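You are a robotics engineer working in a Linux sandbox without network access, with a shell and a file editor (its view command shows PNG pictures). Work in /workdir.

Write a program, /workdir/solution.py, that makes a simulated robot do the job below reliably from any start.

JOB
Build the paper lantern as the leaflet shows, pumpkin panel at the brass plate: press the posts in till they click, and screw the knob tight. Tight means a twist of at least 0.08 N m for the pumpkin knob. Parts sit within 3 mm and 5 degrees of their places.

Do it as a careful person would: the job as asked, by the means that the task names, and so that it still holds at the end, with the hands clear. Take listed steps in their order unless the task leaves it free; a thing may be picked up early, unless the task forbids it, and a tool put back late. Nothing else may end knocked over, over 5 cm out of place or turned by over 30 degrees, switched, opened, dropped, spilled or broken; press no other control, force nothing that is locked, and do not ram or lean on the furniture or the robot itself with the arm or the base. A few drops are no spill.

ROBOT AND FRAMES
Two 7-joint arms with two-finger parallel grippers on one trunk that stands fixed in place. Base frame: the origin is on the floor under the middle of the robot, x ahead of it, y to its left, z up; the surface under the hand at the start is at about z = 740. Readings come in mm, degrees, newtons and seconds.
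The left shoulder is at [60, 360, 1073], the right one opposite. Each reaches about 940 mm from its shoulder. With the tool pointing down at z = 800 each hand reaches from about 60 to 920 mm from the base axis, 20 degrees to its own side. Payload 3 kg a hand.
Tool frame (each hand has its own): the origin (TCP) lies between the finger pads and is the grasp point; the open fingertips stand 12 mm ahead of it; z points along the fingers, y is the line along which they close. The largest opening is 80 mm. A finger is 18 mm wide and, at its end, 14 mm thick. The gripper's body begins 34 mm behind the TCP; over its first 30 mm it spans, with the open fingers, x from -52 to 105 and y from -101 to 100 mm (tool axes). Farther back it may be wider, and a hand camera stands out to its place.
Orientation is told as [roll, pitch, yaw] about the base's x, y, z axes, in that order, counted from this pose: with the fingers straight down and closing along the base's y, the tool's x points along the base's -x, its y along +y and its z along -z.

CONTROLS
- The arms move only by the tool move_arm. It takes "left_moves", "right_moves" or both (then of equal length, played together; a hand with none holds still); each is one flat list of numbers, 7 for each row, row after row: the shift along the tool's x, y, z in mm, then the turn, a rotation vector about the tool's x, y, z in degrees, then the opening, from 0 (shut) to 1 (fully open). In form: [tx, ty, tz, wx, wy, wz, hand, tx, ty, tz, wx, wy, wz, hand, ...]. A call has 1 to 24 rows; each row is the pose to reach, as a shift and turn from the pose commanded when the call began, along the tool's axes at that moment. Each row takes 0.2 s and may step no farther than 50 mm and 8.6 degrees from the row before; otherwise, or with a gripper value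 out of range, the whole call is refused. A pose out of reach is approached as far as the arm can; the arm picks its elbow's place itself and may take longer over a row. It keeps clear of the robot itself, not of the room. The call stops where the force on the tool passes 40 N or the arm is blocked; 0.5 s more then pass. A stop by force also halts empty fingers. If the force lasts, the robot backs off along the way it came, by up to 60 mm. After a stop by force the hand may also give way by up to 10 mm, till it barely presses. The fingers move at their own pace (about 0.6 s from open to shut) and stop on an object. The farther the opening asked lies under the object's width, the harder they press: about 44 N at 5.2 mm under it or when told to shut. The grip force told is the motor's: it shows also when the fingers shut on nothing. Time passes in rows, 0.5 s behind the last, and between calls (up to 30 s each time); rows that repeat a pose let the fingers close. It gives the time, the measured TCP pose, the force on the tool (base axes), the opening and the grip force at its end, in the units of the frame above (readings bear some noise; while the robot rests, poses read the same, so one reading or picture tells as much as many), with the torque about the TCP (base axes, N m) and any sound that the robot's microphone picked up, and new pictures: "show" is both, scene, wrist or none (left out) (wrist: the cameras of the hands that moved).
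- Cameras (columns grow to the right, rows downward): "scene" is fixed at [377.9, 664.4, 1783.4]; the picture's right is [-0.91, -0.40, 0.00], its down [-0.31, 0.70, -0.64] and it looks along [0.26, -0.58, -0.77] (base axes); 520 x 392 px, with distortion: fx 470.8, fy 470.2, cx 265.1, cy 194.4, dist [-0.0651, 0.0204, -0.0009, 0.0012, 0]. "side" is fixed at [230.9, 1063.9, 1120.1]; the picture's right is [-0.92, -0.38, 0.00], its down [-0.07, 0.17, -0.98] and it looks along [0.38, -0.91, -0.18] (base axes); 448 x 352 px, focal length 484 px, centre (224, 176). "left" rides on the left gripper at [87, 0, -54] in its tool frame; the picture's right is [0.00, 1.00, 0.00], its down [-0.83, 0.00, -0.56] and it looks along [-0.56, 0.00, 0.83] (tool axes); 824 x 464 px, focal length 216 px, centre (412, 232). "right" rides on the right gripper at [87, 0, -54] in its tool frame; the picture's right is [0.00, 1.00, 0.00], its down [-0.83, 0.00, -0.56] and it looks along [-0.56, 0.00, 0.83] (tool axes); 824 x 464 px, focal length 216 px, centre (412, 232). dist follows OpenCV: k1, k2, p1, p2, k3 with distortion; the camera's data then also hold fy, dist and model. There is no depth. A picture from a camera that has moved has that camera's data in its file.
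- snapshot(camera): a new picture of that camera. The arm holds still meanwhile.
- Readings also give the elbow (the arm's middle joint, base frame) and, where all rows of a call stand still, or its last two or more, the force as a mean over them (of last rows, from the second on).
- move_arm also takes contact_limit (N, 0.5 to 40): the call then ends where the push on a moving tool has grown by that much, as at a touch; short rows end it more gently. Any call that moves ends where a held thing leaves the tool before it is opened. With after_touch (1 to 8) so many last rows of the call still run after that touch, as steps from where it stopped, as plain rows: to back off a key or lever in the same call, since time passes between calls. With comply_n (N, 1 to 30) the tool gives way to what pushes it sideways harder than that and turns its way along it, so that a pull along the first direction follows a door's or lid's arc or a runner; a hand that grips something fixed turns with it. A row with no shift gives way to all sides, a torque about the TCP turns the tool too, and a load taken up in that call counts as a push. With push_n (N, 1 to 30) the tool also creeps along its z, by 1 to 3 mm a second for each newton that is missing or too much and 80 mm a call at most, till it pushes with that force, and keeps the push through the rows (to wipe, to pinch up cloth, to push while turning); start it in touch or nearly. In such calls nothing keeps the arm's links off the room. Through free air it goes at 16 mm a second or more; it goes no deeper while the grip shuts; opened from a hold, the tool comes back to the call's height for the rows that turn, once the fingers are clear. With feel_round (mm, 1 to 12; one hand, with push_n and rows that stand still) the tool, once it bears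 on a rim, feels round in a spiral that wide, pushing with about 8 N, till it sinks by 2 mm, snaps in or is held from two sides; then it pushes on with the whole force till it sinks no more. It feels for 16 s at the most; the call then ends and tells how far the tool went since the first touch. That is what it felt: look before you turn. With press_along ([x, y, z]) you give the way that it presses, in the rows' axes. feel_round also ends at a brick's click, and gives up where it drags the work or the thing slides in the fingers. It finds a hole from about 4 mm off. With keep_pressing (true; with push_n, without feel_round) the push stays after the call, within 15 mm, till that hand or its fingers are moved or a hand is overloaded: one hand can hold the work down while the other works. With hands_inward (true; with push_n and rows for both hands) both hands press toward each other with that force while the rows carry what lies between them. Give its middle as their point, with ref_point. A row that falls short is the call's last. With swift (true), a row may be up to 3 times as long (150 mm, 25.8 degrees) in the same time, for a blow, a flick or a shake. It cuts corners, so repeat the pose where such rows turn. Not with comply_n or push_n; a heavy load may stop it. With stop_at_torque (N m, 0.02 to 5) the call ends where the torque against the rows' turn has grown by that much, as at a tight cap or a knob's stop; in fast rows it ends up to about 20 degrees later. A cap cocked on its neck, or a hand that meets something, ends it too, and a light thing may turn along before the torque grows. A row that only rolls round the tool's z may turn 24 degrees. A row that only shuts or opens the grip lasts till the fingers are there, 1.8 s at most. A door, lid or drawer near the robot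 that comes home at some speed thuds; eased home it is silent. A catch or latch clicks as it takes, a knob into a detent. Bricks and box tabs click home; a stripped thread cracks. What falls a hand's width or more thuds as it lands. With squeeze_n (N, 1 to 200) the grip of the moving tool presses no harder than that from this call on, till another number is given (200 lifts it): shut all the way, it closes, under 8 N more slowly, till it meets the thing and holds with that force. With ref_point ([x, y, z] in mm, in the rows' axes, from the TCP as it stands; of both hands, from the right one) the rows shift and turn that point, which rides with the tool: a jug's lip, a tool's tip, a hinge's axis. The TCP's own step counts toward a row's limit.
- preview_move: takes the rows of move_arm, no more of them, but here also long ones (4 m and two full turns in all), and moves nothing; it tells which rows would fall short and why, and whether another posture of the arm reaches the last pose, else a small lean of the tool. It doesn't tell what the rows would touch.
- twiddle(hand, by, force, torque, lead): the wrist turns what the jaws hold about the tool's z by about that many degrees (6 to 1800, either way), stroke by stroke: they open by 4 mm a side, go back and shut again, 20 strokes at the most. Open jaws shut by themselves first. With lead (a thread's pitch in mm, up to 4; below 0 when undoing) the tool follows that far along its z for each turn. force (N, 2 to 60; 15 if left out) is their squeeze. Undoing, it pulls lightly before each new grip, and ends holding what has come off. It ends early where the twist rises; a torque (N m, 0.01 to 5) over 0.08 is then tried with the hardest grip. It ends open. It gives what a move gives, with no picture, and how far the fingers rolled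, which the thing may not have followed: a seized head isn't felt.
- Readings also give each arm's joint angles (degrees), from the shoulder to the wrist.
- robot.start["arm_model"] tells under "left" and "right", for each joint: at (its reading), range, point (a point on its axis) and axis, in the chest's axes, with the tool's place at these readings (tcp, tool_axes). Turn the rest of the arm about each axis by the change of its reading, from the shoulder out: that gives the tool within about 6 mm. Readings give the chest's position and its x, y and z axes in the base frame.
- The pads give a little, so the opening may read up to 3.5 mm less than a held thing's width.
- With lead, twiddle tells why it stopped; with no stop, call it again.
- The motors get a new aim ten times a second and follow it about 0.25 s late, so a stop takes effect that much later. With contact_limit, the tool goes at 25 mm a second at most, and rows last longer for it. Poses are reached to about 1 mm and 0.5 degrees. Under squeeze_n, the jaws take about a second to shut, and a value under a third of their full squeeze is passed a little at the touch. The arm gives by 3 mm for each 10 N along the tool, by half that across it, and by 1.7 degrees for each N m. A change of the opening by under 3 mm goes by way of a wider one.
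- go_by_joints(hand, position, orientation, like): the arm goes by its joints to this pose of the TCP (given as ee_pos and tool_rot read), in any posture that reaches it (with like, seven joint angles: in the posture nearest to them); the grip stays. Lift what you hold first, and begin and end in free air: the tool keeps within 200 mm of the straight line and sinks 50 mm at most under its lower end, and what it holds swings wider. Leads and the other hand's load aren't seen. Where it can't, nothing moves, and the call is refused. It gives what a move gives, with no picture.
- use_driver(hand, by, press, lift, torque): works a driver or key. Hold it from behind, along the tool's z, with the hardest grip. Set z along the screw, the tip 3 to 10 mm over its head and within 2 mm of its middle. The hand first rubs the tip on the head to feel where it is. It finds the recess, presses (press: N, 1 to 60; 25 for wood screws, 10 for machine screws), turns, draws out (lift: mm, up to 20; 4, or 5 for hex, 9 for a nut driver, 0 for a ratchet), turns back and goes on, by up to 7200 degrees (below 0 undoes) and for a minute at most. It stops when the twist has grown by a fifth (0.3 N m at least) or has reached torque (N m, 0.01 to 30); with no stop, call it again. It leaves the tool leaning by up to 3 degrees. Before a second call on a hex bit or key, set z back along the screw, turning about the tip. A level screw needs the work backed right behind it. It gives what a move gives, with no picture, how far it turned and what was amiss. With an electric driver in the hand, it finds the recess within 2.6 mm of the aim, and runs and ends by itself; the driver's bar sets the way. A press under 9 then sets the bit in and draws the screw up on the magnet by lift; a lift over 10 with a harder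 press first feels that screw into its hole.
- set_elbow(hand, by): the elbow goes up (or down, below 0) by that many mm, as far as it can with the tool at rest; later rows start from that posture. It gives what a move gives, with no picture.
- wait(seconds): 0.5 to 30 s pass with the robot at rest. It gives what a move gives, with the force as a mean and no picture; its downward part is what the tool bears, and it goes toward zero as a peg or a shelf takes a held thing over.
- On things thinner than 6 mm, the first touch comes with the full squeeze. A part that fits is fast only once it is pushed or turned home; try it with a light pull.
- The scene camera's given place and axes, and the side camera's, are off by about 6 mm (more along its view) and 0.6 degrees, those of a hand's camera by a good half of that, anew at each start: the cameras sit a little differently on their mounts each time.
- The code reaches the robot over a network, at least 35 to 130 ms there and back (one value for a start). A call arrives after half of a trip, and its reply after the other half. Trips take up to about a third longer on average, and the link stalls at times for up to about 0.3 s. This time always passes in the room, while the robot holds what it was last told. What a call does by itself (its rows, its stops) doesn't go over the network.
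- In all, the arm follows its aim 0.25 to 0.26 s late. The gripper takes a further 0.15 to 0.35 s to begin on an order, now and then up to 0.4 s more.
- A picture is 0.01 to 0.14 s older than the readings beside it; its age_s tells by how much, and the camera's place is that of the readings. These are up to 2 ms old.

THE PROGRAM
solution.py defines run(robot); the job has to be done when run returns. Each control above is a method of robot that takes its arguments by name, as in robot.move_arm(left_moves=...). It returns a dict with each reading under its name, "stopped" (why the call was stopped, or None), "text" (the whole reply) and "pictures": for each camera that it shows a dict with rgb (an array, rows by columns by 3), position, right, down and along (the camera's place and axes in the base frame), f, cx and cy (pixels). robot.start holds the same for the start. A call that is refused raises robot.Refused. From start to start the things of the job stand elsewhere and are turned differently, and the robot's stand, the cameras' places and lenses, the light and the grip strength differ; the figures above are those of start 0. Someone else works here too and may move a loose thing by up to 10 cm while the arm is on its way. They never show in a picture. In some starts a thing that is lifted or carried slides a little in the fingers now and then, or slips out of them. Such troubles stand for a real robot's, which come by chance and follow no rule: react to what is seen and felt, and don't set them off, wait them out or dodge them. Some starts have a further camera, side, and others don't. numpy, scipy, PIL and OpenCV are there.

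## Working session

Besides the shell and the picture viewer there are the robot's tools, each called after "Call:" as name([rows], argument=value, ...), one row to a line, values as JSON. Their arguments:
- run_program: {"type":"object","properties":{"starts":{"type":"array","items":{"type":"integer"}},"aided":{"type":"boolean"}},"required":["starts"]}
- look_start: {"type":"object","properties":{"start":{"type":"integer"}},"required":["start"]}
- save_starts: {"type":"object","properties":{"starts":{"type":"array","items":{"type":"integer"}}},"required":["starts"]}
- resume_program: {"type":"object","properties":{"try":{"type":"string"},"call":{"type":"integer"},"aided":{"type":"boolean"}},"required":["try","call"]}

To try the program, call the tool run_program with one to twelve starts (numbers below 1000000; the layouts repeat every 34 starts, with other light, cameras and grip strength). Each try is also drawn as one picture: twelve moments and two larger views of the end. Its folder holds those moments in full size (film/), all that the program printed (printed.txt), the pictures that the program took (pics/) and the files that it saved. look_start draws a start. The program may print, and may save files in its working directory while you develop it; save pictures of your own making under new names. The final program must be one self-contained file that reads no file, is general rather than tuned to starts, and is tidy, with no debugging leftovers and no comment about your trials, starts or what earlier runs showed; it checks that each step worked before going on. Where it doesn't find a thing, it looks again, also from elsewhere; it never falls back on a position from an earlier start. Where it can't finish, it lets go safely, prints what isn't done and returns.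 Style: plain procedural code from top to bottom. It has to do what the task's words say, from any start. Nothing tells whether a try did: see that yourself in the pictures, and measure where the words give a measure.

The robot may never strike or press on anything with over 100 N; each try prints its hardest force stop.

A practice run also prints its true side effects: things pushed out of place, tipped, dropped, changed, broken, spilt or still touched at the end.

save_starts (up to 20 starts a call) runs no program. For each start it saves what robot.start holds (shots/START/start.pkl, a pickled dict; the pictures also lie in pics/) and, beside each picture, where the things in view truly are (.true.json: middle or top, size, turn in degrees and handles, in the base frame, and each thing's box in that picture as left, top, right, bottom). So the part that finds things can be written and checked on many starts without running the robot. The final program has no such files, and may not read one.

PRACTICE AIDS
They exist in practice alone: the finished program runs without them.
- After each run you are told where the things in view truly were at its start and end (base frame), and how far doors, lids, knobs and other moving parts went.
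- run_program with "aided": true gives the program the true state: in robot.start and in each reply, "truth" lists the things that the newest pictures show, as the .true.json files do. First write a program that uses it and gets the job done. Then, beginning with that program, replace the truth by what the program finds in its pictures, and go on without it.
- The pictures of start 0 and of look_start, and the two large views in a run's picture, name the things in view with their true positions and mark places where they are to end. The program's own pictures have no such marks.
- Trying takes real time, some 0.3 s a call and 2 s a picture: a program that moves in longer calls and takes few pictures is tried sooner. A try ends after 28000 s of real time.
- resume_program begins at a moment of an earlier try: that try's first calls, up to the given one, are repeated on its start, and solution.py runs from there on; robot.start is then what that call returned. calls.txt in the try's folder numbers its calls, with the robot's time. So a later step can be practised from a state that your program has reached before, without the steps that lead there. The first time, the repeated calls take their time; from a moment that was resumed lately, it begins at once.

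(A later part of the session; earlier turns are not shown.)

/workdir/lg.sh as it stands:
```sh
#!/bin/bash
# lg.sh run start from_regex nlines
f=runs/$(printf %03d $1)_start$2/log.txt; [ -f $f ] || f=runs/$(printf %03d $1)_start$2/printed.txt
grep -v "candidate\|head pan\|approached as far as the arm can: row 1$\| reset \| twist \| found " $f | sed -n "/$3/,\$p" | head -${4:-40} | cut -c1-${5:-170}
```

Call:
run_program(starts=[0,2,9,10,11,12,13,14,15,16,17,19], aided=true)

```text
start 0: the program ran to its end; ended at 799 s after 482 calls; force stops 0; side effects: none; picture: runs/016_start0/film.png
truly, at the start (base frame, mm): battery tea light middle [578.0, 15.0, 759.0], turned 50.0 degrees; pumpkin lantern panel middle [845.0, 165.0, 800.0], turned -90.0 degrees; bat lantern panel middle [845.0, -305.0, 800.0], turned -90.0 degrees; leaf lantern panel middle [845.0, 295.0, 800.0], turned -90.0 degrees; acorn lantern panel middle [845.0, -175.0, 800.0], turned -90.0 degrees; lantern roof middle [734.0, -306.0, 771.0], turned 150.0 degrees; corner post middle [690.0, 335.0, 812.0], turned -90.0 degrees; corner post middle [690.0, 273.0, 812.0], turned -90.0 degrees; corner post middle [690.0, 211.0, 812.0], turned -90.0 degrees; corner post middle [690.0, 149.0, 812.0], turned -90.0 degrees; pumpkin knob middle [710.0, -111.0, 760.0], turned -132.0 degrees; lantern foot middle [790.0, -5.0, 757.0], turned -90.0 degrees; lantern project board middle [760.0, -5.0, 754.0], turned -90.0 degrees
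truly, at the end (base frame, mm): battery tea light middle [728.0, 20.0, 780.0], turned 47.0 degrees; pumpkin lantern panel middle [682.0, 22.0, 816.0], turned -93.0 degrees; bat lantern panel middle [727.0, -28.0, 816.0], turned -3.0 degrees; leaf lantern panel middle [775.0, 17.0, 816.0], turned 87.0 degrees; acorn lantern panel middle [731.0, 67.0, 816.0], turned 177.0 degrees; lantern roof middle [728.0, 20.0, 897.0], turned 176.0 degrees; corner post middle [684.0, 69.0, 816.0], turned -93.0 degrees; corner post middle [679.0, -25.0, 816.0], turned -93.0 degrees; corner post middle [777.0, 64.0, 816.0], turned -93.0 degrees; corner post middle [773.0, -30.0, 816.0], turned -93.0 degrees; pumpkin knob middle [728.0, 20.0, 928.0], turned -37.0 degrees
The lantern is built, and its knob is tight.
c188 p59 MISS tea light; c315 p105 MISS pumpkin panel; c340 p114 MOVED roof
real 2201 cpu 243 calls 482

start 2: the program ran to its end; ended at 821 s after 498 calls; force stops 0; side effects: none; picture: runs/016_start2/film.png
truly, at the start (base frame, mm): battery tea light middle [691.0, -411.0, 763.0], turned 38.0 degrees; pumpkin lantern panel middle [795.0, 165.0, 800.0], turned -90.0 degrees; bat lantern panel middle [795.0, -305.0, 800.0], turned -90.0 degrees; leaf lantern panel middle [795.0, 295.0, 800.0], turned -90.0 degrees; acorn lantern panel middle [795.0, -175.0, 800.0], turned -90.0 degrees; lantern roof middle [645.0, -295.0, 771.0], turned -90.0 degrees; corner post middle [640.0, 335.0, 812.0], turned -90.0 degrees; corner post middle [640.0, 273.0, 812.0], turned -90.0 degrees; corner post middle [640.0, 211.0, 812.0], turned -90.0 degrees; corner post middle [640.0, 149.0, 812.0], turned -90.0 degrees; pumpkin knob middle [668.0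, -192.0, 760.0], turned 120.0 degrees; lantern project board middle [710.0, -5.0, 754.0], turned -90.0 degrees; lantern foot middle [740.0, -5.0, 757.0], turned -90.0 degrees
truly, at the end (base frame, mm): pumpkin lantern panel middle [673.0, 9.0, 816.0], turned -90.0 degrees; bat lantern panel middle [720.0, -37.0, 816.0], turned 0.0 degrees; leaf lantern panel middle [767.0, 9.0, 816.0], turned 90.0 degrees; acorn lantern panel middle [720.0, 56.0, 816.0], turned 180.0 degrees; lantern roof middle [720.0, 9.0, 897.0], turned -91.0 degrees; corner post middle [674.0, 56.0, 816.0], turned -90.0 degrees; corner post middle [673.0, -38.0, 816.0], turned -90.0 degrees; corner post middle [768.0, 56.0, 816.0], turned -90.0 degrees; corner post middle [767.0, -38.0, 816.0], turned -91.0 degrees; pumpkin knob middle [720.0, 9.0, 928.0], turned -84.0 degrees
The lantern is built, and its knob is tight.
c130 p39 SLID post 3; c172 p52 MOVED tea light; c287 p94 SLID bat panel; c314 p104 MISS pumpkin panel; c325 p110 MISS pumpkin panel; c336 p116 MISS pumpkin panel
real 2263 cpu 237 calls 498

start 9: the program ran to its end; ended at 859 s after 517 calls; force stops 0; side effects: none; picture: runs/016_start9/film.png
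truly, at the start (base frame, mm): battery tea light middle [585.0, -139.0, 764.0], turned 82.0 degrees; pumpkin lantern panel middle [795.0, 65.0, 800.0], turned -90.0 degrees; bat lantern panel middle [795.0, -405.0, 800.0], turned -90.0 degrees; leaf lantern panel middle [795.0, 195.0, 800.0], turned -90.0 degrees; acorn lantern panel middle [795.0, -275.0, 800.0], turned -90.0 degrees; lantern roof middle [604.0, -459.0, 771.0], turned 102.0 degrees; corner post middle [640.0, 235.0, 812.0], turned -90.0 degrees; corner post middle [640.0, 173.0, 812.0], turned -90.0 degrees; corner post middle [640.0, 111.0, 812.0], turned -90.0 degrees; corner post middle [640.0, 49.0, 812.0], turned -90.0 degrees; pumpkin knob middle [691.0, -297.0, 760.0], turned 10.0 degrees; lantern project board middle [710.0, -105.0, 754.0], turned -90.0 degrees; lantern foot middle [740.0, -105.0, 757.0], turned -90.0 degrees
truly, at the end (base frame, mm): battery tea light middle [676.0, -64.0, 780.0], turned 77.0 degrees; pumpkin lantern panel middle [630.0, -61.0, 816.0], turned -94.0 degrees; bat lantern panel middle [674.0, -111.0, 816.0], turned -4.0 degrees; leaf lantern panel middle [724.0, -68.0, 816.0], turned 86.0 degrees; acorn lantern panel middle [680.0, -18.0, 816.0], turned 176.0 degrees; lantern roof middle [677.0, -65.0, 897.0], turned 84.0 degrees; corner post middle [634.0, -14.0, 816.0], turned -94.0 degrees; corner post middle [627.0, -108.0, 816.0], turned -94.0 degrees; corner post middle [728.0, -21.0, 816.0], turned -95.0 degrees; corner post middle [721.0, -115.0, 816.0], turned -94.0 degrees; pumpkin knob middle [677.0, -65.0, 928.0], turned 161.0 degrees
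The lantern is built, and its knob is tight.
c67 p19 SLID tea light; c294 p95 MISS bat panel; c305 p101 MISS bat panel; c316 p107 MISS bat panel; c356 p123 MISS pumpkin panel; c369 p129 SLID pumpkin panel
real 2351 cpu 245 calls 517

start 10: the program ran to its end; ended at 923 s after 533 calls; force stops 0; side effects: none; picture: runs/016_start10/film.png
truly, at the start (base frame, mm): battery tea light middle [743.0, -138.0, 764.0], turned -21.0 degrees; pumpkin lantern panel middle [795.0, 165.0, 800.0], turned -90.0 degrees; bat lantern panel middle [795.0, -305.0, 800.0], turned -90.0 degrees; leaf lantern panel middle [795.0, 295.0, 800.0], turned -90.0 degrees; acorn lantern panel middle [795.0, -175.0, 800.0], turned -90.0 degrees; lantern roof middle [694.0, -365.0, 771.0], turned -165.0 degrees; corner post middle [640.0, 335.0, 812.0], turned -90.0 degrees; corner post middle [640.0, 273.0, 812.0], turned -90.0 degrees; corner post middle [640.0, 211.0, 812.0], turned -90.0 degrees; corner post middle [640.0, 149.0, 812.0], turned -90.0 degrees; pumpkin knob middle [666.0, -137.0, 760.0], turned 135.0 degrees; lantern project board middle [710.0, -5.0, 754.0], turned -90.0 degrees; lantern foot middle [740.0, -5.0, 757.0], turned -90.0 degrees
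truly, at the end (base frame, mm): battery tea light middle [720.0, 11.0, 780.0], turned 3.0 degrees; pumpkin lantern panel middle [678.0, 31.0, 816.0], turned -115.0 degrees; bat lantern panel middle [700.0, -32.0, 816.0], turned -25.0 degrees; leaf lantern panel middle [764.0, -9.0, 816.0], turned 65.0 degrees; acorn lantern panel middle [741.0, 54.0, 816.0], turned 155.0 degrees; lantern roof middle [721.0, 11.0, 897.0], turned 154.0 degrees; corner post middle [698.0, 74.0, 816.0], turned -115.0 degrees; corner post middle [658.0, -12.0, 816.0], turned -115.0 degrees; corner post middle [783.0, 34.0, 816.0], turned -115.0 degrees; corner post middle [743.0, -51.0, 816.0], turned -115.0 degrees; pumpkin knob middle [721.0, 11.0, 928.0], turned -139.0 degrees
The lantern is built, and its knob is tight.
c82 p23 SLID post 1; c248 p82 MISS leaf panel; c259 p88 MISS leaf panel; c302 p104 SLID bat panel; c330 p114 MISS pumpkin panel
real 2461 cpu 328 calls 533

start 11: the program ran to its end; ended at 817 s after 526 calls; force stops 0; side effects: none; picture: runs/016_start11/film.png
truly, at the start (base frame, mm): battery tea light middle [767.0, -347.0, 764.0], turned 67.0 degrees; pumpkin lantern panel middle [795.0, 215.0, 800.0], turned -90.0 degrees; bat lantern panel middle [795.0, -255.0, 800.0], turned -90.0 degrees; leaf lantern panel middle [795.0, 345.0, 800.0], turned -90.0 degrees; acorn lantern panel middle [795.0, -125.0, 800.0], turned -90.0 degrees; lantern roof middle [697.0, -217.0, 771.0], turned 95.0 degrees; corner post middle [640.0, 385.0, 812.0], turned -90.0 degrees; corner post middle [640.0, 323.0, 812.0], turned -90.0 degrees; corner post middle [640.0, 261.0, 812.0], turned -90.0 degrees; corner post middle [640.0, 199.0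, 812.0], turned -90.0 degrees; pumpkin knob middle [682.0, -88.0, 760.0], turned -77.0 degrees; lantern project board middle [710.0, 45.0, 754.0], turned -90.0 degrees; lantern foot middle [740.0, 45.0, 757.0], turned -90.0 degrees
truly, at the end (base frame, mm): battery tea light middle [715.0, 37.0, 780.0], turned 35.0 degrees; pumpkin lantern panel middle [668.0, 37.0, 816.0], turned -91.0 degrees; bat lantern panel middle [714.0, -11.0, 816.0], turned -1.0 degrees; leaf lantern panel middle [762.0, 35.0, 816.0], turned 89.0 degrees; acorn lantern panel middle [717.0, 84.0, 816.0], turned 179.0 degrees; lantern roof middle [716.0, 36.0, 897.0], turned 88.0 degrees; corner post middle [669.0, 84.0, 816.0], turned -91.0 degrees; corner post middle [667.0, -10.0, 816.0], turned -91.0 degrees; corner post middle [763.0, 82.0, 816.0], turned -91.0 degrees; corner post middle [761.0, -12.0, 816.0], turned -91.0 degrees; pumpkin knob middle [716.0, 36.0, 928.0], turned 22.0 degrees
The lantern is built, and its knob is tight.
c137 p43 MISS post 3; c199 p65 MISS tea light; c234 p81 MISS acorn panel; c307 p107 SLID bat panel; c335 p117 MISS pumpkin panel; c347 p123 MISS pumpkin panel; c359 p129 MISS pumpkin panel; c384 p138 MOVED roof
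real 2275 cpu 246 calls 526

start 12: the program ran to its end; ended at 859 s after 535 calls; force stops 0; side effects: none; picture: runs/016_start12/film.png
truly, at the start (base frame, mm): battery tea light middle [570.0, -115.0, 759.0], turned 160.0 degrees; pumpkin lantern panel middle [845.0, 115.0, 800.0], turned -90.0 degrees; bat lantern panel middle [845.0, -355.0, 800.0], turned -90.0 degrees; leaf lantern panel middle [845.0, 245.0, 800.0], turned -90.0 degrees; acorn lantern panel middle [845.0, -225.0, 800.0], turned -90.0 degrees; lantern roof middle [731.0, -324.0, 771.0], turned -94.0 degrees; corner post middle [690.0, 285.0, 812.0], turned -90.0 degrees; corner post middle [690.0, 223.0, 812.0], turned -90.0 degrees; corner post middle [690.0, 161.0, 812.0], turned -90.0 degrees; corner post middle [690.0, 99.0, 812.0], turned -90.0 degrees; pumpkin knob middle [713.0, -160.0, 760.0], turned -40.0 degrees; lantern project board middle [760.0, -55.0, 754.0], turned -90.0 degrees; lantern foot middle [790.0, -55.0, 757.0], turned -90.0 degrees
truly, at the end (base frame, mm): battery tea light middle [708.0, -19.0, 780.0], turned 158.0 degrees; pumpkin lantern panel middle [661.0, -18.0, 816.0], turned -91.0 degrees; bat lantern panel middle [708.0, -66.0, 816.0], turned -1.0 degrees; leaf lantern panel middle [755.0, -19.0, 816.0], turned 89.0 degrees; acorn lantern panel middle [709.0, 28.0, 816.0], turned 180.0 degrees; lantern roof middle [708.0, -19.0, 897.0], turned -92.0 degrees; corner post middle [662.0, 29.0, 816.0], turned -91.0 degrees; corner post middle [661.0, -65.0, 816.0], turned -91.0 degrees; corner post middle [756.0, 28.0, 816.0], turned -91.0 degrees; corner post middle [755.0, -66.0, 816.0], turned -91.0 degrees;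 pumpkin knob middle [708.0, -19.0, 928.0], turned 55.0 degrees
The lantern is built, and its knob is tight.
c135 p43 MISS post 3; c251 p85 MISS leaf panel; c262 p91 MISS leaf panel; c273 p97 MISS leaf panel; c284 p103 MISS leaf panel; c324 p119 MISS bat panel; c335 p125 MISS bat panel; c376 p141 MISS pumpkin panel
real 2433 cpu 291 calls 535

start 13: the program ran to its end; ended at 108 s after 51 calls; force stops 0; side effects: none; picture: runs/016_start13/film.png
truly, at the start (base frame, mm): battery tea light middle [585.0, -62.0, 759.0], turned -127.0 degrees; pumpkin lantern panel middle [845.0, 65.0, 800.0], turned -90.0 degrees; bat lantern panel middle [845.0, -405.0, 800.0], turned -90.0 degrees; leaf lantern panel middle [845.0, 195.0, 800.0], turned -90.0 degrees; acorn lantern panel middle [845.0, -275.0, 800.0], turned -90.0 degrees; lantern roof middle [627.0, -411.0, 771.0], turned 93.0 degrees; corner post middle [690.0, 235.0, 812.0], turned -90.0 degrees; corner post middle [690.0, 173.0, 812.0], turned -90.0 degrees; corner post middle [690.0, 111.0, 812.0], turned -90.0 degrees; corner post middle [690.0, 49.0, 812.0], turned -90.0 degrees; pumpkin knob middle [711.0, -246.0, 760.0], turned -13.0 degrees; lantern project board middle [760.0, -105.0, 754.0], turned -90.0 degrees; lantern foot middle [790.0, -105.0, 757.0], turned -90.0 degrees
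truly, at the end (base frame, mm): battery tea light middle [585.0, -62.0, 759.0], turned -127.0 degrees; pumpkin lantern panel middle [845.0, 65.0, 800.0], turned -90.0 degrees; bat lantern panel middle [845.0, -405.0, 800.0], turned -90.0 degrees; leaf lantern panel middle [845.0, 195.0, 800.0], turned -90.0 degrees; acorn lantern panel middle [845.0, -275.0, 800.0], turned -90.0 degrees; lantern roof middle [627.0, -411.0, 771.0], turned 93.0 degrees; corner post middle [690.0, 235.0, 812.0], turned -90.0 degrees; corner post middle [690.0, 173.0, 812.0], turned -90.0 degrees; corner post middle [690.0, 111.0, 812.0], turned -90.0 degrees; corner post middle [690.0, 49.0, 812.0], turned -90.0 degrees; pumpkin knob middle [711.0, -246.0, 760.0], turned -13.0 degrees
Stopped: there is no free spot on the mat that both hands reach. Not done: foot, post 1, post 2, post 3, post 4, tea light, acorn panel, leaf panel, bat panel, pumpkin panel, roof, knob.

real 782 cpu 129 calls 51

start 14: the program ran to its end; ended at 792 s after 483 calls; force stops 0; side effects: none; picture: runs/016_start14/film.png
truly, at the start (base frame, mm): battery tea light middle [854.0, -129.0, 764.0], turned 18.0 degrees; pumpkin lantern panel middle [795.0, 165.0, 800.0], turned -90.0 degrees; bat lantern panel middle [795.0, -305.0, 800.0], turned -90.0 degrees; leaf lantern panel middle [795.0, 295.0, 800.0], turned -90.0 degrees; acorn lantern panel middle [795.0, -175.0, 800.0], turned -90.0 degrees; lantern roof middle [589.0, -219.0, 771.0], turned -88.0 degrees; corner post middle [640.0, 335.0, 812.0], turned -90.0 degrees; corner post middle [640.0, 273.0, 812.0], turned -90.0 degrees; corner post middle [640.0, 211.0, 812.0], turned -90.0 degrees; corner post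 middle [640.0, 149.0, 812.0], turned -90.0 degrees; pumpkin knob middle [757.0, -231.0, 760.0], turned 76.0 degrees; lantern foot middle [740.0, -5.0, 757.0], turned -90.0 degrees; lantern project board middle [710.0, -5.0, 754.0], turned -90.0 degrees
truly, at the end (base frame, mm): battery tea light middle [716.0, -2.0, 780.0], turned 13.0 degrees; pumpkin lantern panel middle [670.0, 4.0, 816.0], turned -97.0 degrees; bat lantern panel middle [710.0, -48.0, 816.0], turned -7.0 degrees; leaf lantern panel middle [764.0, -8.0, 816.0], turned 83.0 degrees; acorn lantern panel middle [723.0, 44.0, 816.0], turned 172.0 degrees; lantern roof middle [717.0, -2.0, 897.0], turned -99.0 degrees; corner post middle [676.0, 51.0, 816.0], turned -97.0 degrees; corner post middle [664.0, -42.0, 816.0], turned -97.0 degrees; corner post middle [769.0, 39.0, 816.0], turned -97.0 degrees; corner post middle [757.0, -55.0, 816.0], turned -98.0 degrees; pumpkin knob middle [717.0, -2.0, 928.0], turned -135.0 degrees
The lantern is built, and its knob is tight.
c320 p105 MISS pumpkin panel
real 2105 cpu 226 calls 483

start 15: the program ran to its end; ended at 865 s after 550 calls; force stops 0; side effects: none; picture: runs/016_start15/film.png
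truly, at the start (base frame, mm): battery tea light middle [550.0, -363.0, 762.0], turned -170.0 degrees; pumpkin lantern panel middle [795.0, 115.0, 800.0], turned -90.0 degrees; bat lantern panel middle [795.0, -355.0, 800.0], turned -90.0 degrees; leaf lantern panel middle [795.0, 245.0, 800.0], turned -90.0 degrees; acorn lantern panel middle [795.0, -225.0, 800.0], turned -90.0 degrees; lantern roof middle [691.0, -348.0, 771.0], turned 97.0 degrees; corner post middle [640.0, 285.0, 812.0], turned -90.0 degrees; corner post middle [640.0, 223.0, 812.0], turned -90.0 degrees; corner post middle [640.0, 161.0, 812.0], turned -90.0 degrees; corner post middle [640.0, 99.0, 812.0], turned -90.0 degrees; pumpkin knob middle [697.0, -177.0, 760.0], turned 104.0 degrees
truly, at the end (base frame, mm): battery tea light middle [705.0, -30.0, 780.0], turned -175.0 degrees; pumpkin lantern panel middle [657.0, -29.0, 816.0], turned -91.0 degrees; bat lantern panel middle [703.0, -77.0, 816.0], turned -1.0 degrees; leaf lantern panel middle [752.0, -32.0, 816.0], turned 89.0 degrees; acorn lantern panel middle [705.0, 17.0, 816.0], turned 179.0 degrees; lantern roof middle [705.0, -30.0, 897.0], turned 87.0 degrees; corner post middle [659.0, 18.0, 816.0], turned -91.0 degrees; corner post middle [656.0, -76.0, 816.0], turned -91.0 degrees; corner post middle [753.0, 16.0, 816.0], turned -91.0 degrees; corner post middle [750.0, -78.0, 816.0], turned -91.0 degrees; pumpkin knob middle [705.0, -30.0, 928.0], turned -163.0 degrees
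The lantern is built, and its knob is tight.
c253 p82 MISS leaf panel; c264 p88 MISS leaf panel; c275 p94 MISS leaf panel; c286 p100 MISS leaf panel; c356 p126 MISS pumpkin panel; c367 p132 MISS pumpkin panel; c378 p138 MISS pumpkin panel; c389 p144 MISS pumpkin panel
real 2355 cpu 261 calls 550

start 16: the program ran to its end; ended at 863 s after 526 calls; force stops 0; side effects: none; picture: runs/016_start16/film.png
truly, at the start (base frame, mm): battery tea light middle [613.0, 36.0, 764.0], turned 60.0 degrees; pumpkin lantern panel middle [845.0, 165.0, 800.0], turned -90.0 degrees; bat lantern panel middle [845.0, -305.0, 800.0], turned -90.0 degrees; leaf lantern panel middle [845.0, 295.0, 800.0], turned -90.0 degrees; acorn lantern panel middle [845.0, -175.0, 800.0], turned -90.0 degrees; lantern roof middle [737.0, -309.0, 771.0], turned -153.0 degrees; corner post middle [690.0, 335.0, 812.0], turned -90.0 degrees; corner post middle [690.0, 273.0, 812.0], turned -90.0 degrees; corner post middle [690.0, 211.0, 812.0], turned -90.0 degrees; corner post middle [690.0, 149.0, 812.0], turned -90.0 degrees; pumpkin knob middle [764.0, -111.0, 760.0], turned -20.0 degrees; lantern project board middle [760.0, -5.0, 754.0], turned -90.0 degrees; lantern foot middle [790.0, -5.0, 757.0], turned -90.0 degrees
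truly, at the end (base frame, mm): battery tea light middle [725.0, 20.0, 780.0], turned 31.0 degrees; pumpkin lantern panel middle [680.0, 30.0, 816.0], turned -104.0 degrees; bat lantern panel middle [715.0, -26.0, 816.0], turned -14.0 degrees; leaf lantern panel middle [771.0, 8.0, 816.0], turned 76.0 degrees; acorn lantern panel middle [736.0, 65.0, 816.0], turned 166.0 degrees; lantern roof middle [726.0, 20.0, 897.0], turned 165.0 degrees; corner post middle [691.0, 77.0, 816.0], turned -104.0 degrees; corner post middle [669.0, -15.0, 816.0], turned -104.0 degrees; corner post middle [783.0, 54.0, 816.0], turned -104.0 degrees; corner post middle [760.0, -37.0, 816.0], turned -104.0 degrees; pumpkin knob middle [726.0, 20.0, 928.0], turned 48.0 degrees
The lantern is built, and its knob is tight.
c231 p75 MISS acorn panel; c244 p81 SLID acorn panel; c274 p91 MISS leaf panel; c285 p97 MISS leaf panel; c296 p103 MISS leaf panel; c339 p119 SLID bat panel; c366 p129 MISS pumpkin panel
real 2362 cpu 268 calls 526

start 17: the program ran to its end; ended at 865 s after 538 calls; force stops 0; side effects: none; picture: runs/016_start17/film.png
truly, at the start (base frame, mm): battery tea light middle [643.0, -104.0, 764.0], turned -88.0 degrees; pumpkin lantern panel middle [795.0, 115.0, 800.0], turned -90.0 degrees; bat lantern panel middle [795.0, -355.0, 800.0], turned -90.0 degrees; leaf lantern panel middle [795.0, 245.0, 800.0], turned -90.0 degrees; acorn lantern panel middle [795.0, -225.0, 800.0], turned -90.0 degrees; lantern roof middle [622.0, -420.0, 771.0], turned -65.0 degrees; corner post middle [640.0, 285.0, 812.0], turned -90.0 degrees; corner post middle [640.0, 223.0, 812.0], turned -90.0 degrees; corner post middle [640.0, 161.0, 812.0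], turned -90.0 degrees; corner post middle [640.0, 99.0, 812.0], turned -90.0 degrees; pumpkin knob middle [693.0, -186.0, 760.0], turned -105.0 degrees; lantern project board middle [710.0, -55.0, 754.0], turned -90.0 degrees; lantern foot middle [740.0, -55.0, 757.0], turned -90.0 degrees
truly, at the end (base frame, mm): battery tea light middle [703.0, -32.0, 780.0], turned -94.0 degrees; pumpkin lantern panel middle [656.0, -27.0, 816.0], turned -96.0 degrees; bat lantern panel middle [698.0, -78.0, 816.0], turned -6.0 degrees; leaf lantern panel middle [750.0, -37.0, 816.0], turned 84.0 degrees; acorn lantern panel middle [708.0, 15.0, 816.0], turned 174.0 degrees; lantern roof middle [703.0, -32.0, 897.0], turned -97.0 degrees; corner post middle [661.0, 20.0, 816.0], turned -96.0 degrees; corner post middle [651.0, -74.0, 816.0], turned -96.0 degrees; corner post middle [755.0, 10.0, 816.0], turned -96.0 degrees; corner post middle [745.0, -83.0, 816.0], turned -96.0 degrees; pumpkin knob middle [703.0, -32.0, 928.0], turned -16.0 degrees
The lantern is built, and its knob is tight.
c293 p95 MISS bat panel; c304 p101 MISS bat panel; c315 p107 MISS bat panel; c326 p113 MISS bat panel; c337 p119 MISS bat panel; c348 p125 MISS bat panel
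real 2432 cpu 269 calls 538

start 19: the program ran to its end; ended at 903 s after 518 calls; force stops 0; side effects: none; picture: runs/016_start19/film.png
truly, at the start (base frame, mm): battery tea light middle [539.0, 150.0, 759.0], turned 42.0 degrees; pumpkin lantern panel middle [795.0, 165.0, 800.0], turned -90.0 degrees; bat lantern panel middle [795.0, -305.0, 800.0], turned -90.0 degrees; leaf lantern panel middle [795.0, 295.0, 800.0], turned -90.0 degrees; acorn lantern panel middle [795.0, -175.0, 800.0], turned -90.0 degrees; lantern roof middle [653.0, -319.0, 771.0], turned 26.0 degrees; corner post middle [640.0, 335.0, 812.0], turned -90.0 degrees; corner post middle [640.0, 273.0, 812.0], turned -90.0 degrees; corner post middle [640.0, 211.0, 812.0], turned -90.0 degrees; corner post middle [640.0, 149.0, 812.0], turned -90.0 degrees; pumpkin knob middle [756.0, -118.0, 760.0], turned 164.0 degrees; lantern project board middle [710.0, -5.0, 754.0], turned -90.0 degrees; lantern foot middle [740.0, -5.0, 757.0], turned -90.0 degrees
truly, at the end (base frame, mm): battery tea light middle [720.0, 1.0, 780.0], turned 43.0 degrees; pumpkin lantern panel middle [672.0, 0.0, 816.0], turned -90.0 degrees; bat lantern panel middle [720.0, -46.0, 816.0], turned 1.0 degrees; leaf lantern panel middle [766.0, 0.0, 816.0], turned 90.0 degrees; acorn lantern panel middle [719.0, 48.0, 816.0], turned -180.0 degrees; lantern roof middle [719.0, 1.0, 897.0], turned -1.0 degrees; corner post middle [672.0, 48.0, 816.0], turned -90.0 degrees; corner post middle [672.0, -46.0, 816.0], turned -90.0 degrees; corner post middle [766.0, 48.0, 816.0], turned -90.0 degrees; corner post middle [766.0, -46.0, 816.0], turned -90.0 degrees; pumpkin knob middle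 [719.0, 1.0, 928.0], turned -163.0 degrees
The lantern is built, and its knob is tight.
c242 p79 MISS leaf panel; c253 p85 MISS leaf panel; c266 p91 SLID leaf panel; c287 p97 SLID bat panel; c294 p101 MISS bat panel; c305 p107 MISS bat panel; c318 p113 SLID bat panel; c346 p123 MISS pumpkin panel
real 2476 cpu 304 calls 518
```

View /workdir/runs/016_start10/film.png

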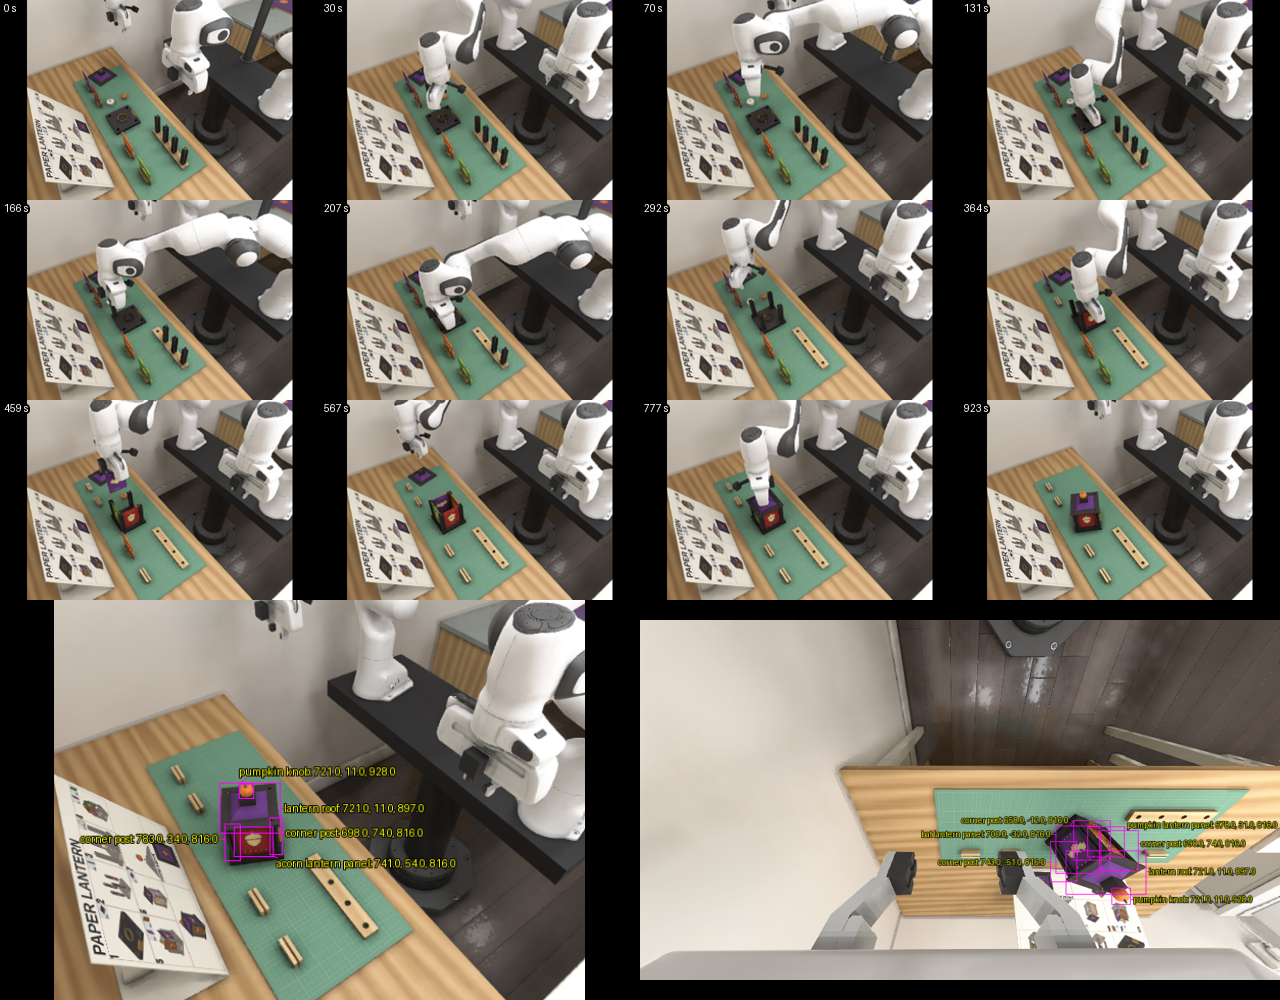

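```bash
cd /workdir; ./lg.sh 16 17 "closed bat" 70 130 | grep -v ">>"; grep -h -B3 -A1 SLID runs/016_*/log.txt | grep -v ">>\|measure foot" | cut -c1-120
```

```text
466s c281 p89 closed bat panel 2.5 <1.4 -1.3 0.4|-0.1 0.0 0.2>
      TRUE p90 bat lantern panel (698.0, -77.0, 967.0) 0.0 0
473s c286 p91 held bat panel <-0.1 0.3 0.5|0.0 0.2 0.1> [0.76 0.95]
473s c286 p91 measure foot <699.1 -29.3 746.0|0.0 0.0 -0.1> 0.89 0.77
      TRUE p92 bat lantern panel (700.0, -77.0, 935.0) 0.0 0
475s c289 p93 held bat panel <0.5 -0.0 -0.3|0.0 0.2 0.1> [0.66 0.95]
475s c289 p93 measure foot <699.1 -29.2 746.0|0.0 0.0 -0.1> 0.89 0.76
478s c291 p93 lowered bat panel 109.04 <-1.5 -0.2 -109.0|-0.3 0.1 0.0> [-0.4 -0.3  1. ] [0.02 0.   0.01] 
      TRUE p94 bat lantern panel (701.0, -77.0, 925.0) 0.0 0
478s c293 p95 held bat panel <-0.3 -0.0 -0.3|0.0 -0.2 0.0> [0.61 0.95]
478s c293 p95 MISS bat panel 109
481s c297 p97 held bat panel <-0.3 -0.0 0.5|0.0 0.0 0.0> [0.78 0.95]
481s c297 p97 measure foot <698.9 -29.5 746.0|0.0 0.0 -0.0> 0.90 0.79
483s c300 p99 held bat panel <0.1 -0.0 -0.3|0.0 0.0 0.0> [0.64 0.97]
483s c300 p99 measure foot <699.0 -29.6 746.0|0.0 0.0 0.0> 0.89 0.77
487s c302 p99 lowered bat panel 107.43 <-0.3 0.6 -107.4|0.1 -0.3 0.2> [ 0.  -0.1 -0.2] [0.   0.01 0.02] 
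      TRUE p100 bat lantern panel (699.0, -76.0, 923.0) 0.0 0
487s c304 p101 held bat panel <0.2 0.0 0.2|0.0 -0.0 0.0> [0.63 0.97]
487s c304 p101 MISS bat panel 107
      TRUE p102 bat lantern panel (699.0, -78.0, 968.0) 1.0 0
490s c308 p103 held bat panel <-0.5 0.0 -0.4|-0.0 -0.1 0.0> [0.64 0.98]
490s c308 p103 measure foot <699.0 -29.7 746.0|0.0 0.0 -0.0> 0.90 0.81
492s c311 p105 held bat panel <0.6 -0.0 0.3|0.0 0.2 0.0> [0.72 0.94]
492s c311 p105 measure foot <698.7 -29.4 746.0|0.0 0.0 -0.0> 0.88 0.77
496s c313 p105 lowered bat panel 108.70 <-1.3 0.0 -108.7|-0.2 0.1 -0.2> [-0.8  0.4 -0.3] [ 0.02 -0.04  0.01] 
496s c315 p107 held bat panel <-0.1 -0.0 -0.5|0.0 -0.1 0.0> [0.57 0.96]
496s c315 p107    loose <-0.0 -0.1 14.4|-0.0 -0.1 0.0> [0.83 0.74]
496s c315 p107 MISS bat panel 109
      TRUE p108 bat lantern panel (699.0, -76.0, 966.0) 0.0 0
507s c319 p109 held bat panel <-0.4 0.0 0.4|-0.0 -0.2 0.0> [0.69 0.96]
507s c319 p109 measure foot <698.8 -29.7 746.0|0.0 0.0 -0.1> 0.93 0.77
      TRUE p110 bat lantern panel (698.0, -77.0, 933.0) 0.0 0
509s c322 p111 held bat panel <0.4 -0.0 -0.3|0.0 0.2 0.0> [0.68 0.97]
509s c322 p111 measure foot <699.0 -29.0 746.0|0.0 0.0 -0.1> 0.91 0.75
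513s c324 p111 lowered bat panel 108.60 <0.3 0.2 -108.6|0.2 0.1 0.1> [ 0.  -0.3 -0.6] [-0.01  0.05  0.  ] 
      TRUE p112 bat lantern panel (698.0, -76.0, 924.0) 0.0 0
513s c326 p113 held bat panel <-0.1 0.0 0.5|0.0 -0.0 -0.0> [0.69 0.95]
513s c326 p113 MISS bat panel 108
515s c330 p115 held bat panel <-0.0 -0.0 -0.8|-0.0 0.1 0.0> [0.65 0.96]
515s c330 p115 measure foot <699.3 -29.1 746.0|0.0 0.0 -0.0> 0.89 0.79
518s c333 p117 held bat panel <-0.1 0.0 1.4|-0.0 -0.1 -0.0> [0.65 0.95]
518s c333 p117 measure foot <698.5 -29.5 746.0|0.0 0.0 -0.1> 0.89 0.76
522s c335 p117 lowered bat panel 107.92 <-0.1 0.7 -107.9|0.2 0.1 -0.3> [ 0.2 -0.7  0.4] [-0.03  0.03 -0.01] 
      TRUE p118 bat lantern panel (698.0, -75.0, 925.0) 1.0 0
522s c337 p119 held bat panel <0.3 -0.0 -0.7|0.0 0.0 0.0> [0.58 0.96]
522s c337 p119    loose <0.3 -0.1 11.8|-0.0 0.0 0.0> [0.84 0.73]
522s c337 p119 MISS bat panel 109
      TRUE p121 bat lantern panel (697.0, -76.0, 966.0) 0.0 0
534s c341 p121 held bat panel <-0.5 0.0 0.3|-0.0 -0.2 -0.0> [0.70 0.97]
534s c341 p121 measure foot <698.9 -29.5 746.0|0.0 0.0 -0.1> 0.89 0.78
      TRUE p122 bat lantern panel (698.0, -76.0, 936.0) 1.0 0
536s c344 p123 held bat panel <0.5 -0.0 -1.0|-0.0 0.2 0.0> [0.65 0.96]
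536s c344 p123 measure foot <699.4 -28.9 746.0|0.0 0.0 0.0> 0.90 0.74
540s c346 p123 lowered bat panel 108.45 <-0.7 -0.5 -108.5|-0.2 -0.0 -0.1> [-0.1  0.2  1.1] [ 0.    0.01 -0.01] 
      TRUE p124 bat lantern panel (700.0, -77.0, 924.0) 0.0 0
540s c348 p125 held bat panel <0.1 -0.0 -0.3|-0.0 -0.0 -0.0> [0.56 0.96]
540s c348 p125    loose <0.0 0.0 0.6|-0.0 -0.0 -0.0> [0.65 0.96]
540s c348 p125 MISS bat panel 109
553s c352 p127 held bat panel <-0.2 0.0 0.7|-0.0 -0.0 0.0> [0.71 0.97]
553s c352 p127 measure foot <699.1 -29.5 746.0|0.0 0.0 -0.1> 0.87 0.77
555s c355 p129 held bat panel <0.0 -0.0 -0.2|0.0 -0.0 -0.0> [0.72 0.97]
555s c355 p129 measure foot <699.0 -29.3 746.0|0.0 0.0 -0.0> 0.89 0.74
567s c359 p129 lowered bat panel 0.14 <-0.0 0.2 -0.1|0.1 0.0 -0.2> [-0.1 -0.4  0.5] [-0.01 -0.01 -0.01] 
      TRUE p130 bat lantern panel (699.0, -76.0, 816.0) 0.0 0
      TRUE p130 corner post (653.0, -77.0, 816.0) -90.0 0
      TRUE p130 corner post (747.0, -76.0, 816.0) -90.0 0
567s c361 p131 held bat panel <-0.0 0.1 -0.1|0.0 0.0 -0.0> [0.68 0.85]
567s c361 p131    loose <-0.0 -0.0 2.8|0.0 6.0 0.0> [0.77 0.95]
580s c366 p132 measure foot <699.2 -29.1 746.0|0.0 0.0 0.2> 0.87 0.74
580s c366 p132 sits bat panel <0.3 -0.0 -0.1|-0.0 0.0 -0.1> 1.00
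      TRUE p22 corner post (764.0, -41.0, 845.0) -90.0 1
154s c82 p23 held post 1 <0.1 -0.2 -0.0|0.0 0.0 -0.0> [0.20 0.60]
154s c82 p23    loose <3.4 -0.2 23.1|0.0 0.0 -0.0> [0.87 0.51]
154s c82 p23 SLID post 1 <3.4 -0.2 23.1|0.0 0.0 -0.0>
--
      TRUE p103 corner post (670.0, 54.0, 816.0) -89.0 0
492s c302 p104 held bat panel <-0.0 -0.0 0.0|-0.0 -0.0 0.0> [0.46 0.76]
492s c302 p104    loose <-0.0 -0.0 3.0|-0.0 6.0 0.0> [0.54 0.96]
492s c302 p104 SLID bat panel <-0.0 -0.0 3.0|-0.0 6.0 0.0>
      TRUE p105 bat lantern panel (718.0, -40.0, 816.0) 1.0 0
--
      TRUE p106 bat lantern panel (713.0, -8.0, 816.0) 0.0 0
462s c307 p107 held bat panel <0.0 -0.0 -0.1|-0.0 0.0 0.0> [0.59 0.71]
462s c307 p107    loose <0.0 0.0 1.5|0.0 -2.0 -0.0> [0.67 0.90]
462s c307 p107 SLID bat panel <0.0 0.0 1.5|0.0 -2.0 -0.0>
      TRUE p108 bat lantern panel (712.0, -9.0, 816.0) 0.0 0
--
      TRUE p80 acorn lantern panel (721.0, 65.0, 816.0) 180.0 0
410s c244 p81 held acorn panel <-0.0 -0.0 0.2|0.0 0.0 -0.0> [0.26 0.69]
410s c244 p81    loose <-2.0 0.1 14.8|0.0 10.0 0.0> [0.23 0.99]
410s c244 p81 SLID acorn panel <-2.0 0.1 14.8|0.0 10.0 0.0>
--
      TRUE p118 acorn lantern panel (720.0, 66.0, 816.0) -180.0 0
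547s c339 p119 held bat panel <-0.0 0.0 -0.3|0.0 0.0 0.0> [0.56 0.61]
547s c339 p119    loose <-0.0 0.0 1.8|0.0 2.0 0.0> [0.55 0.90]
547s c339 p119 SLID bat panel <-0.0 0.0 1.8|0.0 2.0 0.0>
--
      TRUE p90 acorn lantern panel (717.0, 49.0, 816.0) 180.0 0
439s c266 p91 held leaf panel <-0.0 -0.3 -0.3|-0.0 0.0 -0.0> [0.55 0.80]
439s c266 p91    loose <0.0 -0.4 0.8|-0.0 2.0 -0.0> [0.63 1.00]
439s c266 p91 SLID leaf panel <0.0 -0.4 0.8|-0.0 2.0 -0.0>
--
      TRUE p96 bat lantern panel (715.0, -44.0, 966.0) 0.0 1
478s c287 p97 held bat panel <0.2 0.1 -0.7|0.0 0.3 0.0> [0.41 0.94]
478s c287 p97    loose <-0.3 0.1 -0.7|0.0 1.9 0.1> [0.66 0.95]
478s c287 p97 SLID bat panel <-0.3 0.1 -0.7|0.0 1.9 0.1>
--
      TRUE p112 bat lantern panel (717.0, -46.0, 817.0) 0.0 1
568s c318 p113 held bat panel <-0.0 -0.0 -0.2|-0.0 0.0 -0.0> [0.50 0.36]
568s c318 p113    loose <0.0 -0.1 3.3|-0.0 4.0 0.0> [0.54 0.93]
568s c318 p113 SLID bat panel <0.0 -0.1 3.3|-0.0 4.0 0.0>
      TRUE p114 bat lantern panel (718.0, -46.0, 816.0) 0.0 0
--
      TRUE p38 corner post (674.0, -35.0, 868.0) -90.0 0
226s c130 p39 held post 3 <-0.2 -0.1 0.0|-0.0 -0.1 0.0> [0.85 0.50]
226s c130 p39    loose <-0.2 -0.0 -8.0|-0.0 -0.1 0.0> [0.72 0.99]
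226s c130 p39 SLID post 3 <-0.2 -0.0 -8.0|-0.0 -0.1 0.0>
--
      TRUE p93 lantern foot (721.0, 10.0, 757.0) -89.0 0
482s c287 p94 held bat panel <-0.0 -0.1 -0.2|-0.0 -0.0 0.0> [0.60 0.62]
482s c287 p94    loose <0.0 -0.2 0.5|-0.0 -0.0 0.0> [0.69 0.84]
482s c287 p94 SLID bat panel <0.0 -0.2 0.5|-0.0 -0.0 0.0>
--
      TRUE p18 battery tea light (594.0, -235.0, 784.0) 81.0 0
132s c67 p19 held tea light <-0.0 -0.0 0.1|0.0 0.0 0.0> [0.12 0.49]
132s c67 p19    loose <-0.3 -0.1 6.2|0.0 0.0 -0.0> [0.73 0.98]
132s c67 p19 SLID tea light <-0.3 -0.1 6.2|0.0 0.0 -0.0>
      TRUE p20 battery tea light (592.0, -234.0, 764.0) 81.0 0
--
      TRUE p128 pumpkin lantern panel (628.0, -64.0, 816.0) -91.0 0
592s c369 p129 held pumpkin panel <-0.0 -0.0 -0.9|-0.0 -0.0 0.0> [0.84 0.56]
592s c369 p129    loose <0.0 -0.1 0.3|-0.0 -2.0 -0.0> [0.83 0.87]
592s c369 p129 SLID pumpkin panel <0.0 -0.1 0.3|-0.0 -2.0 -0.0>
```

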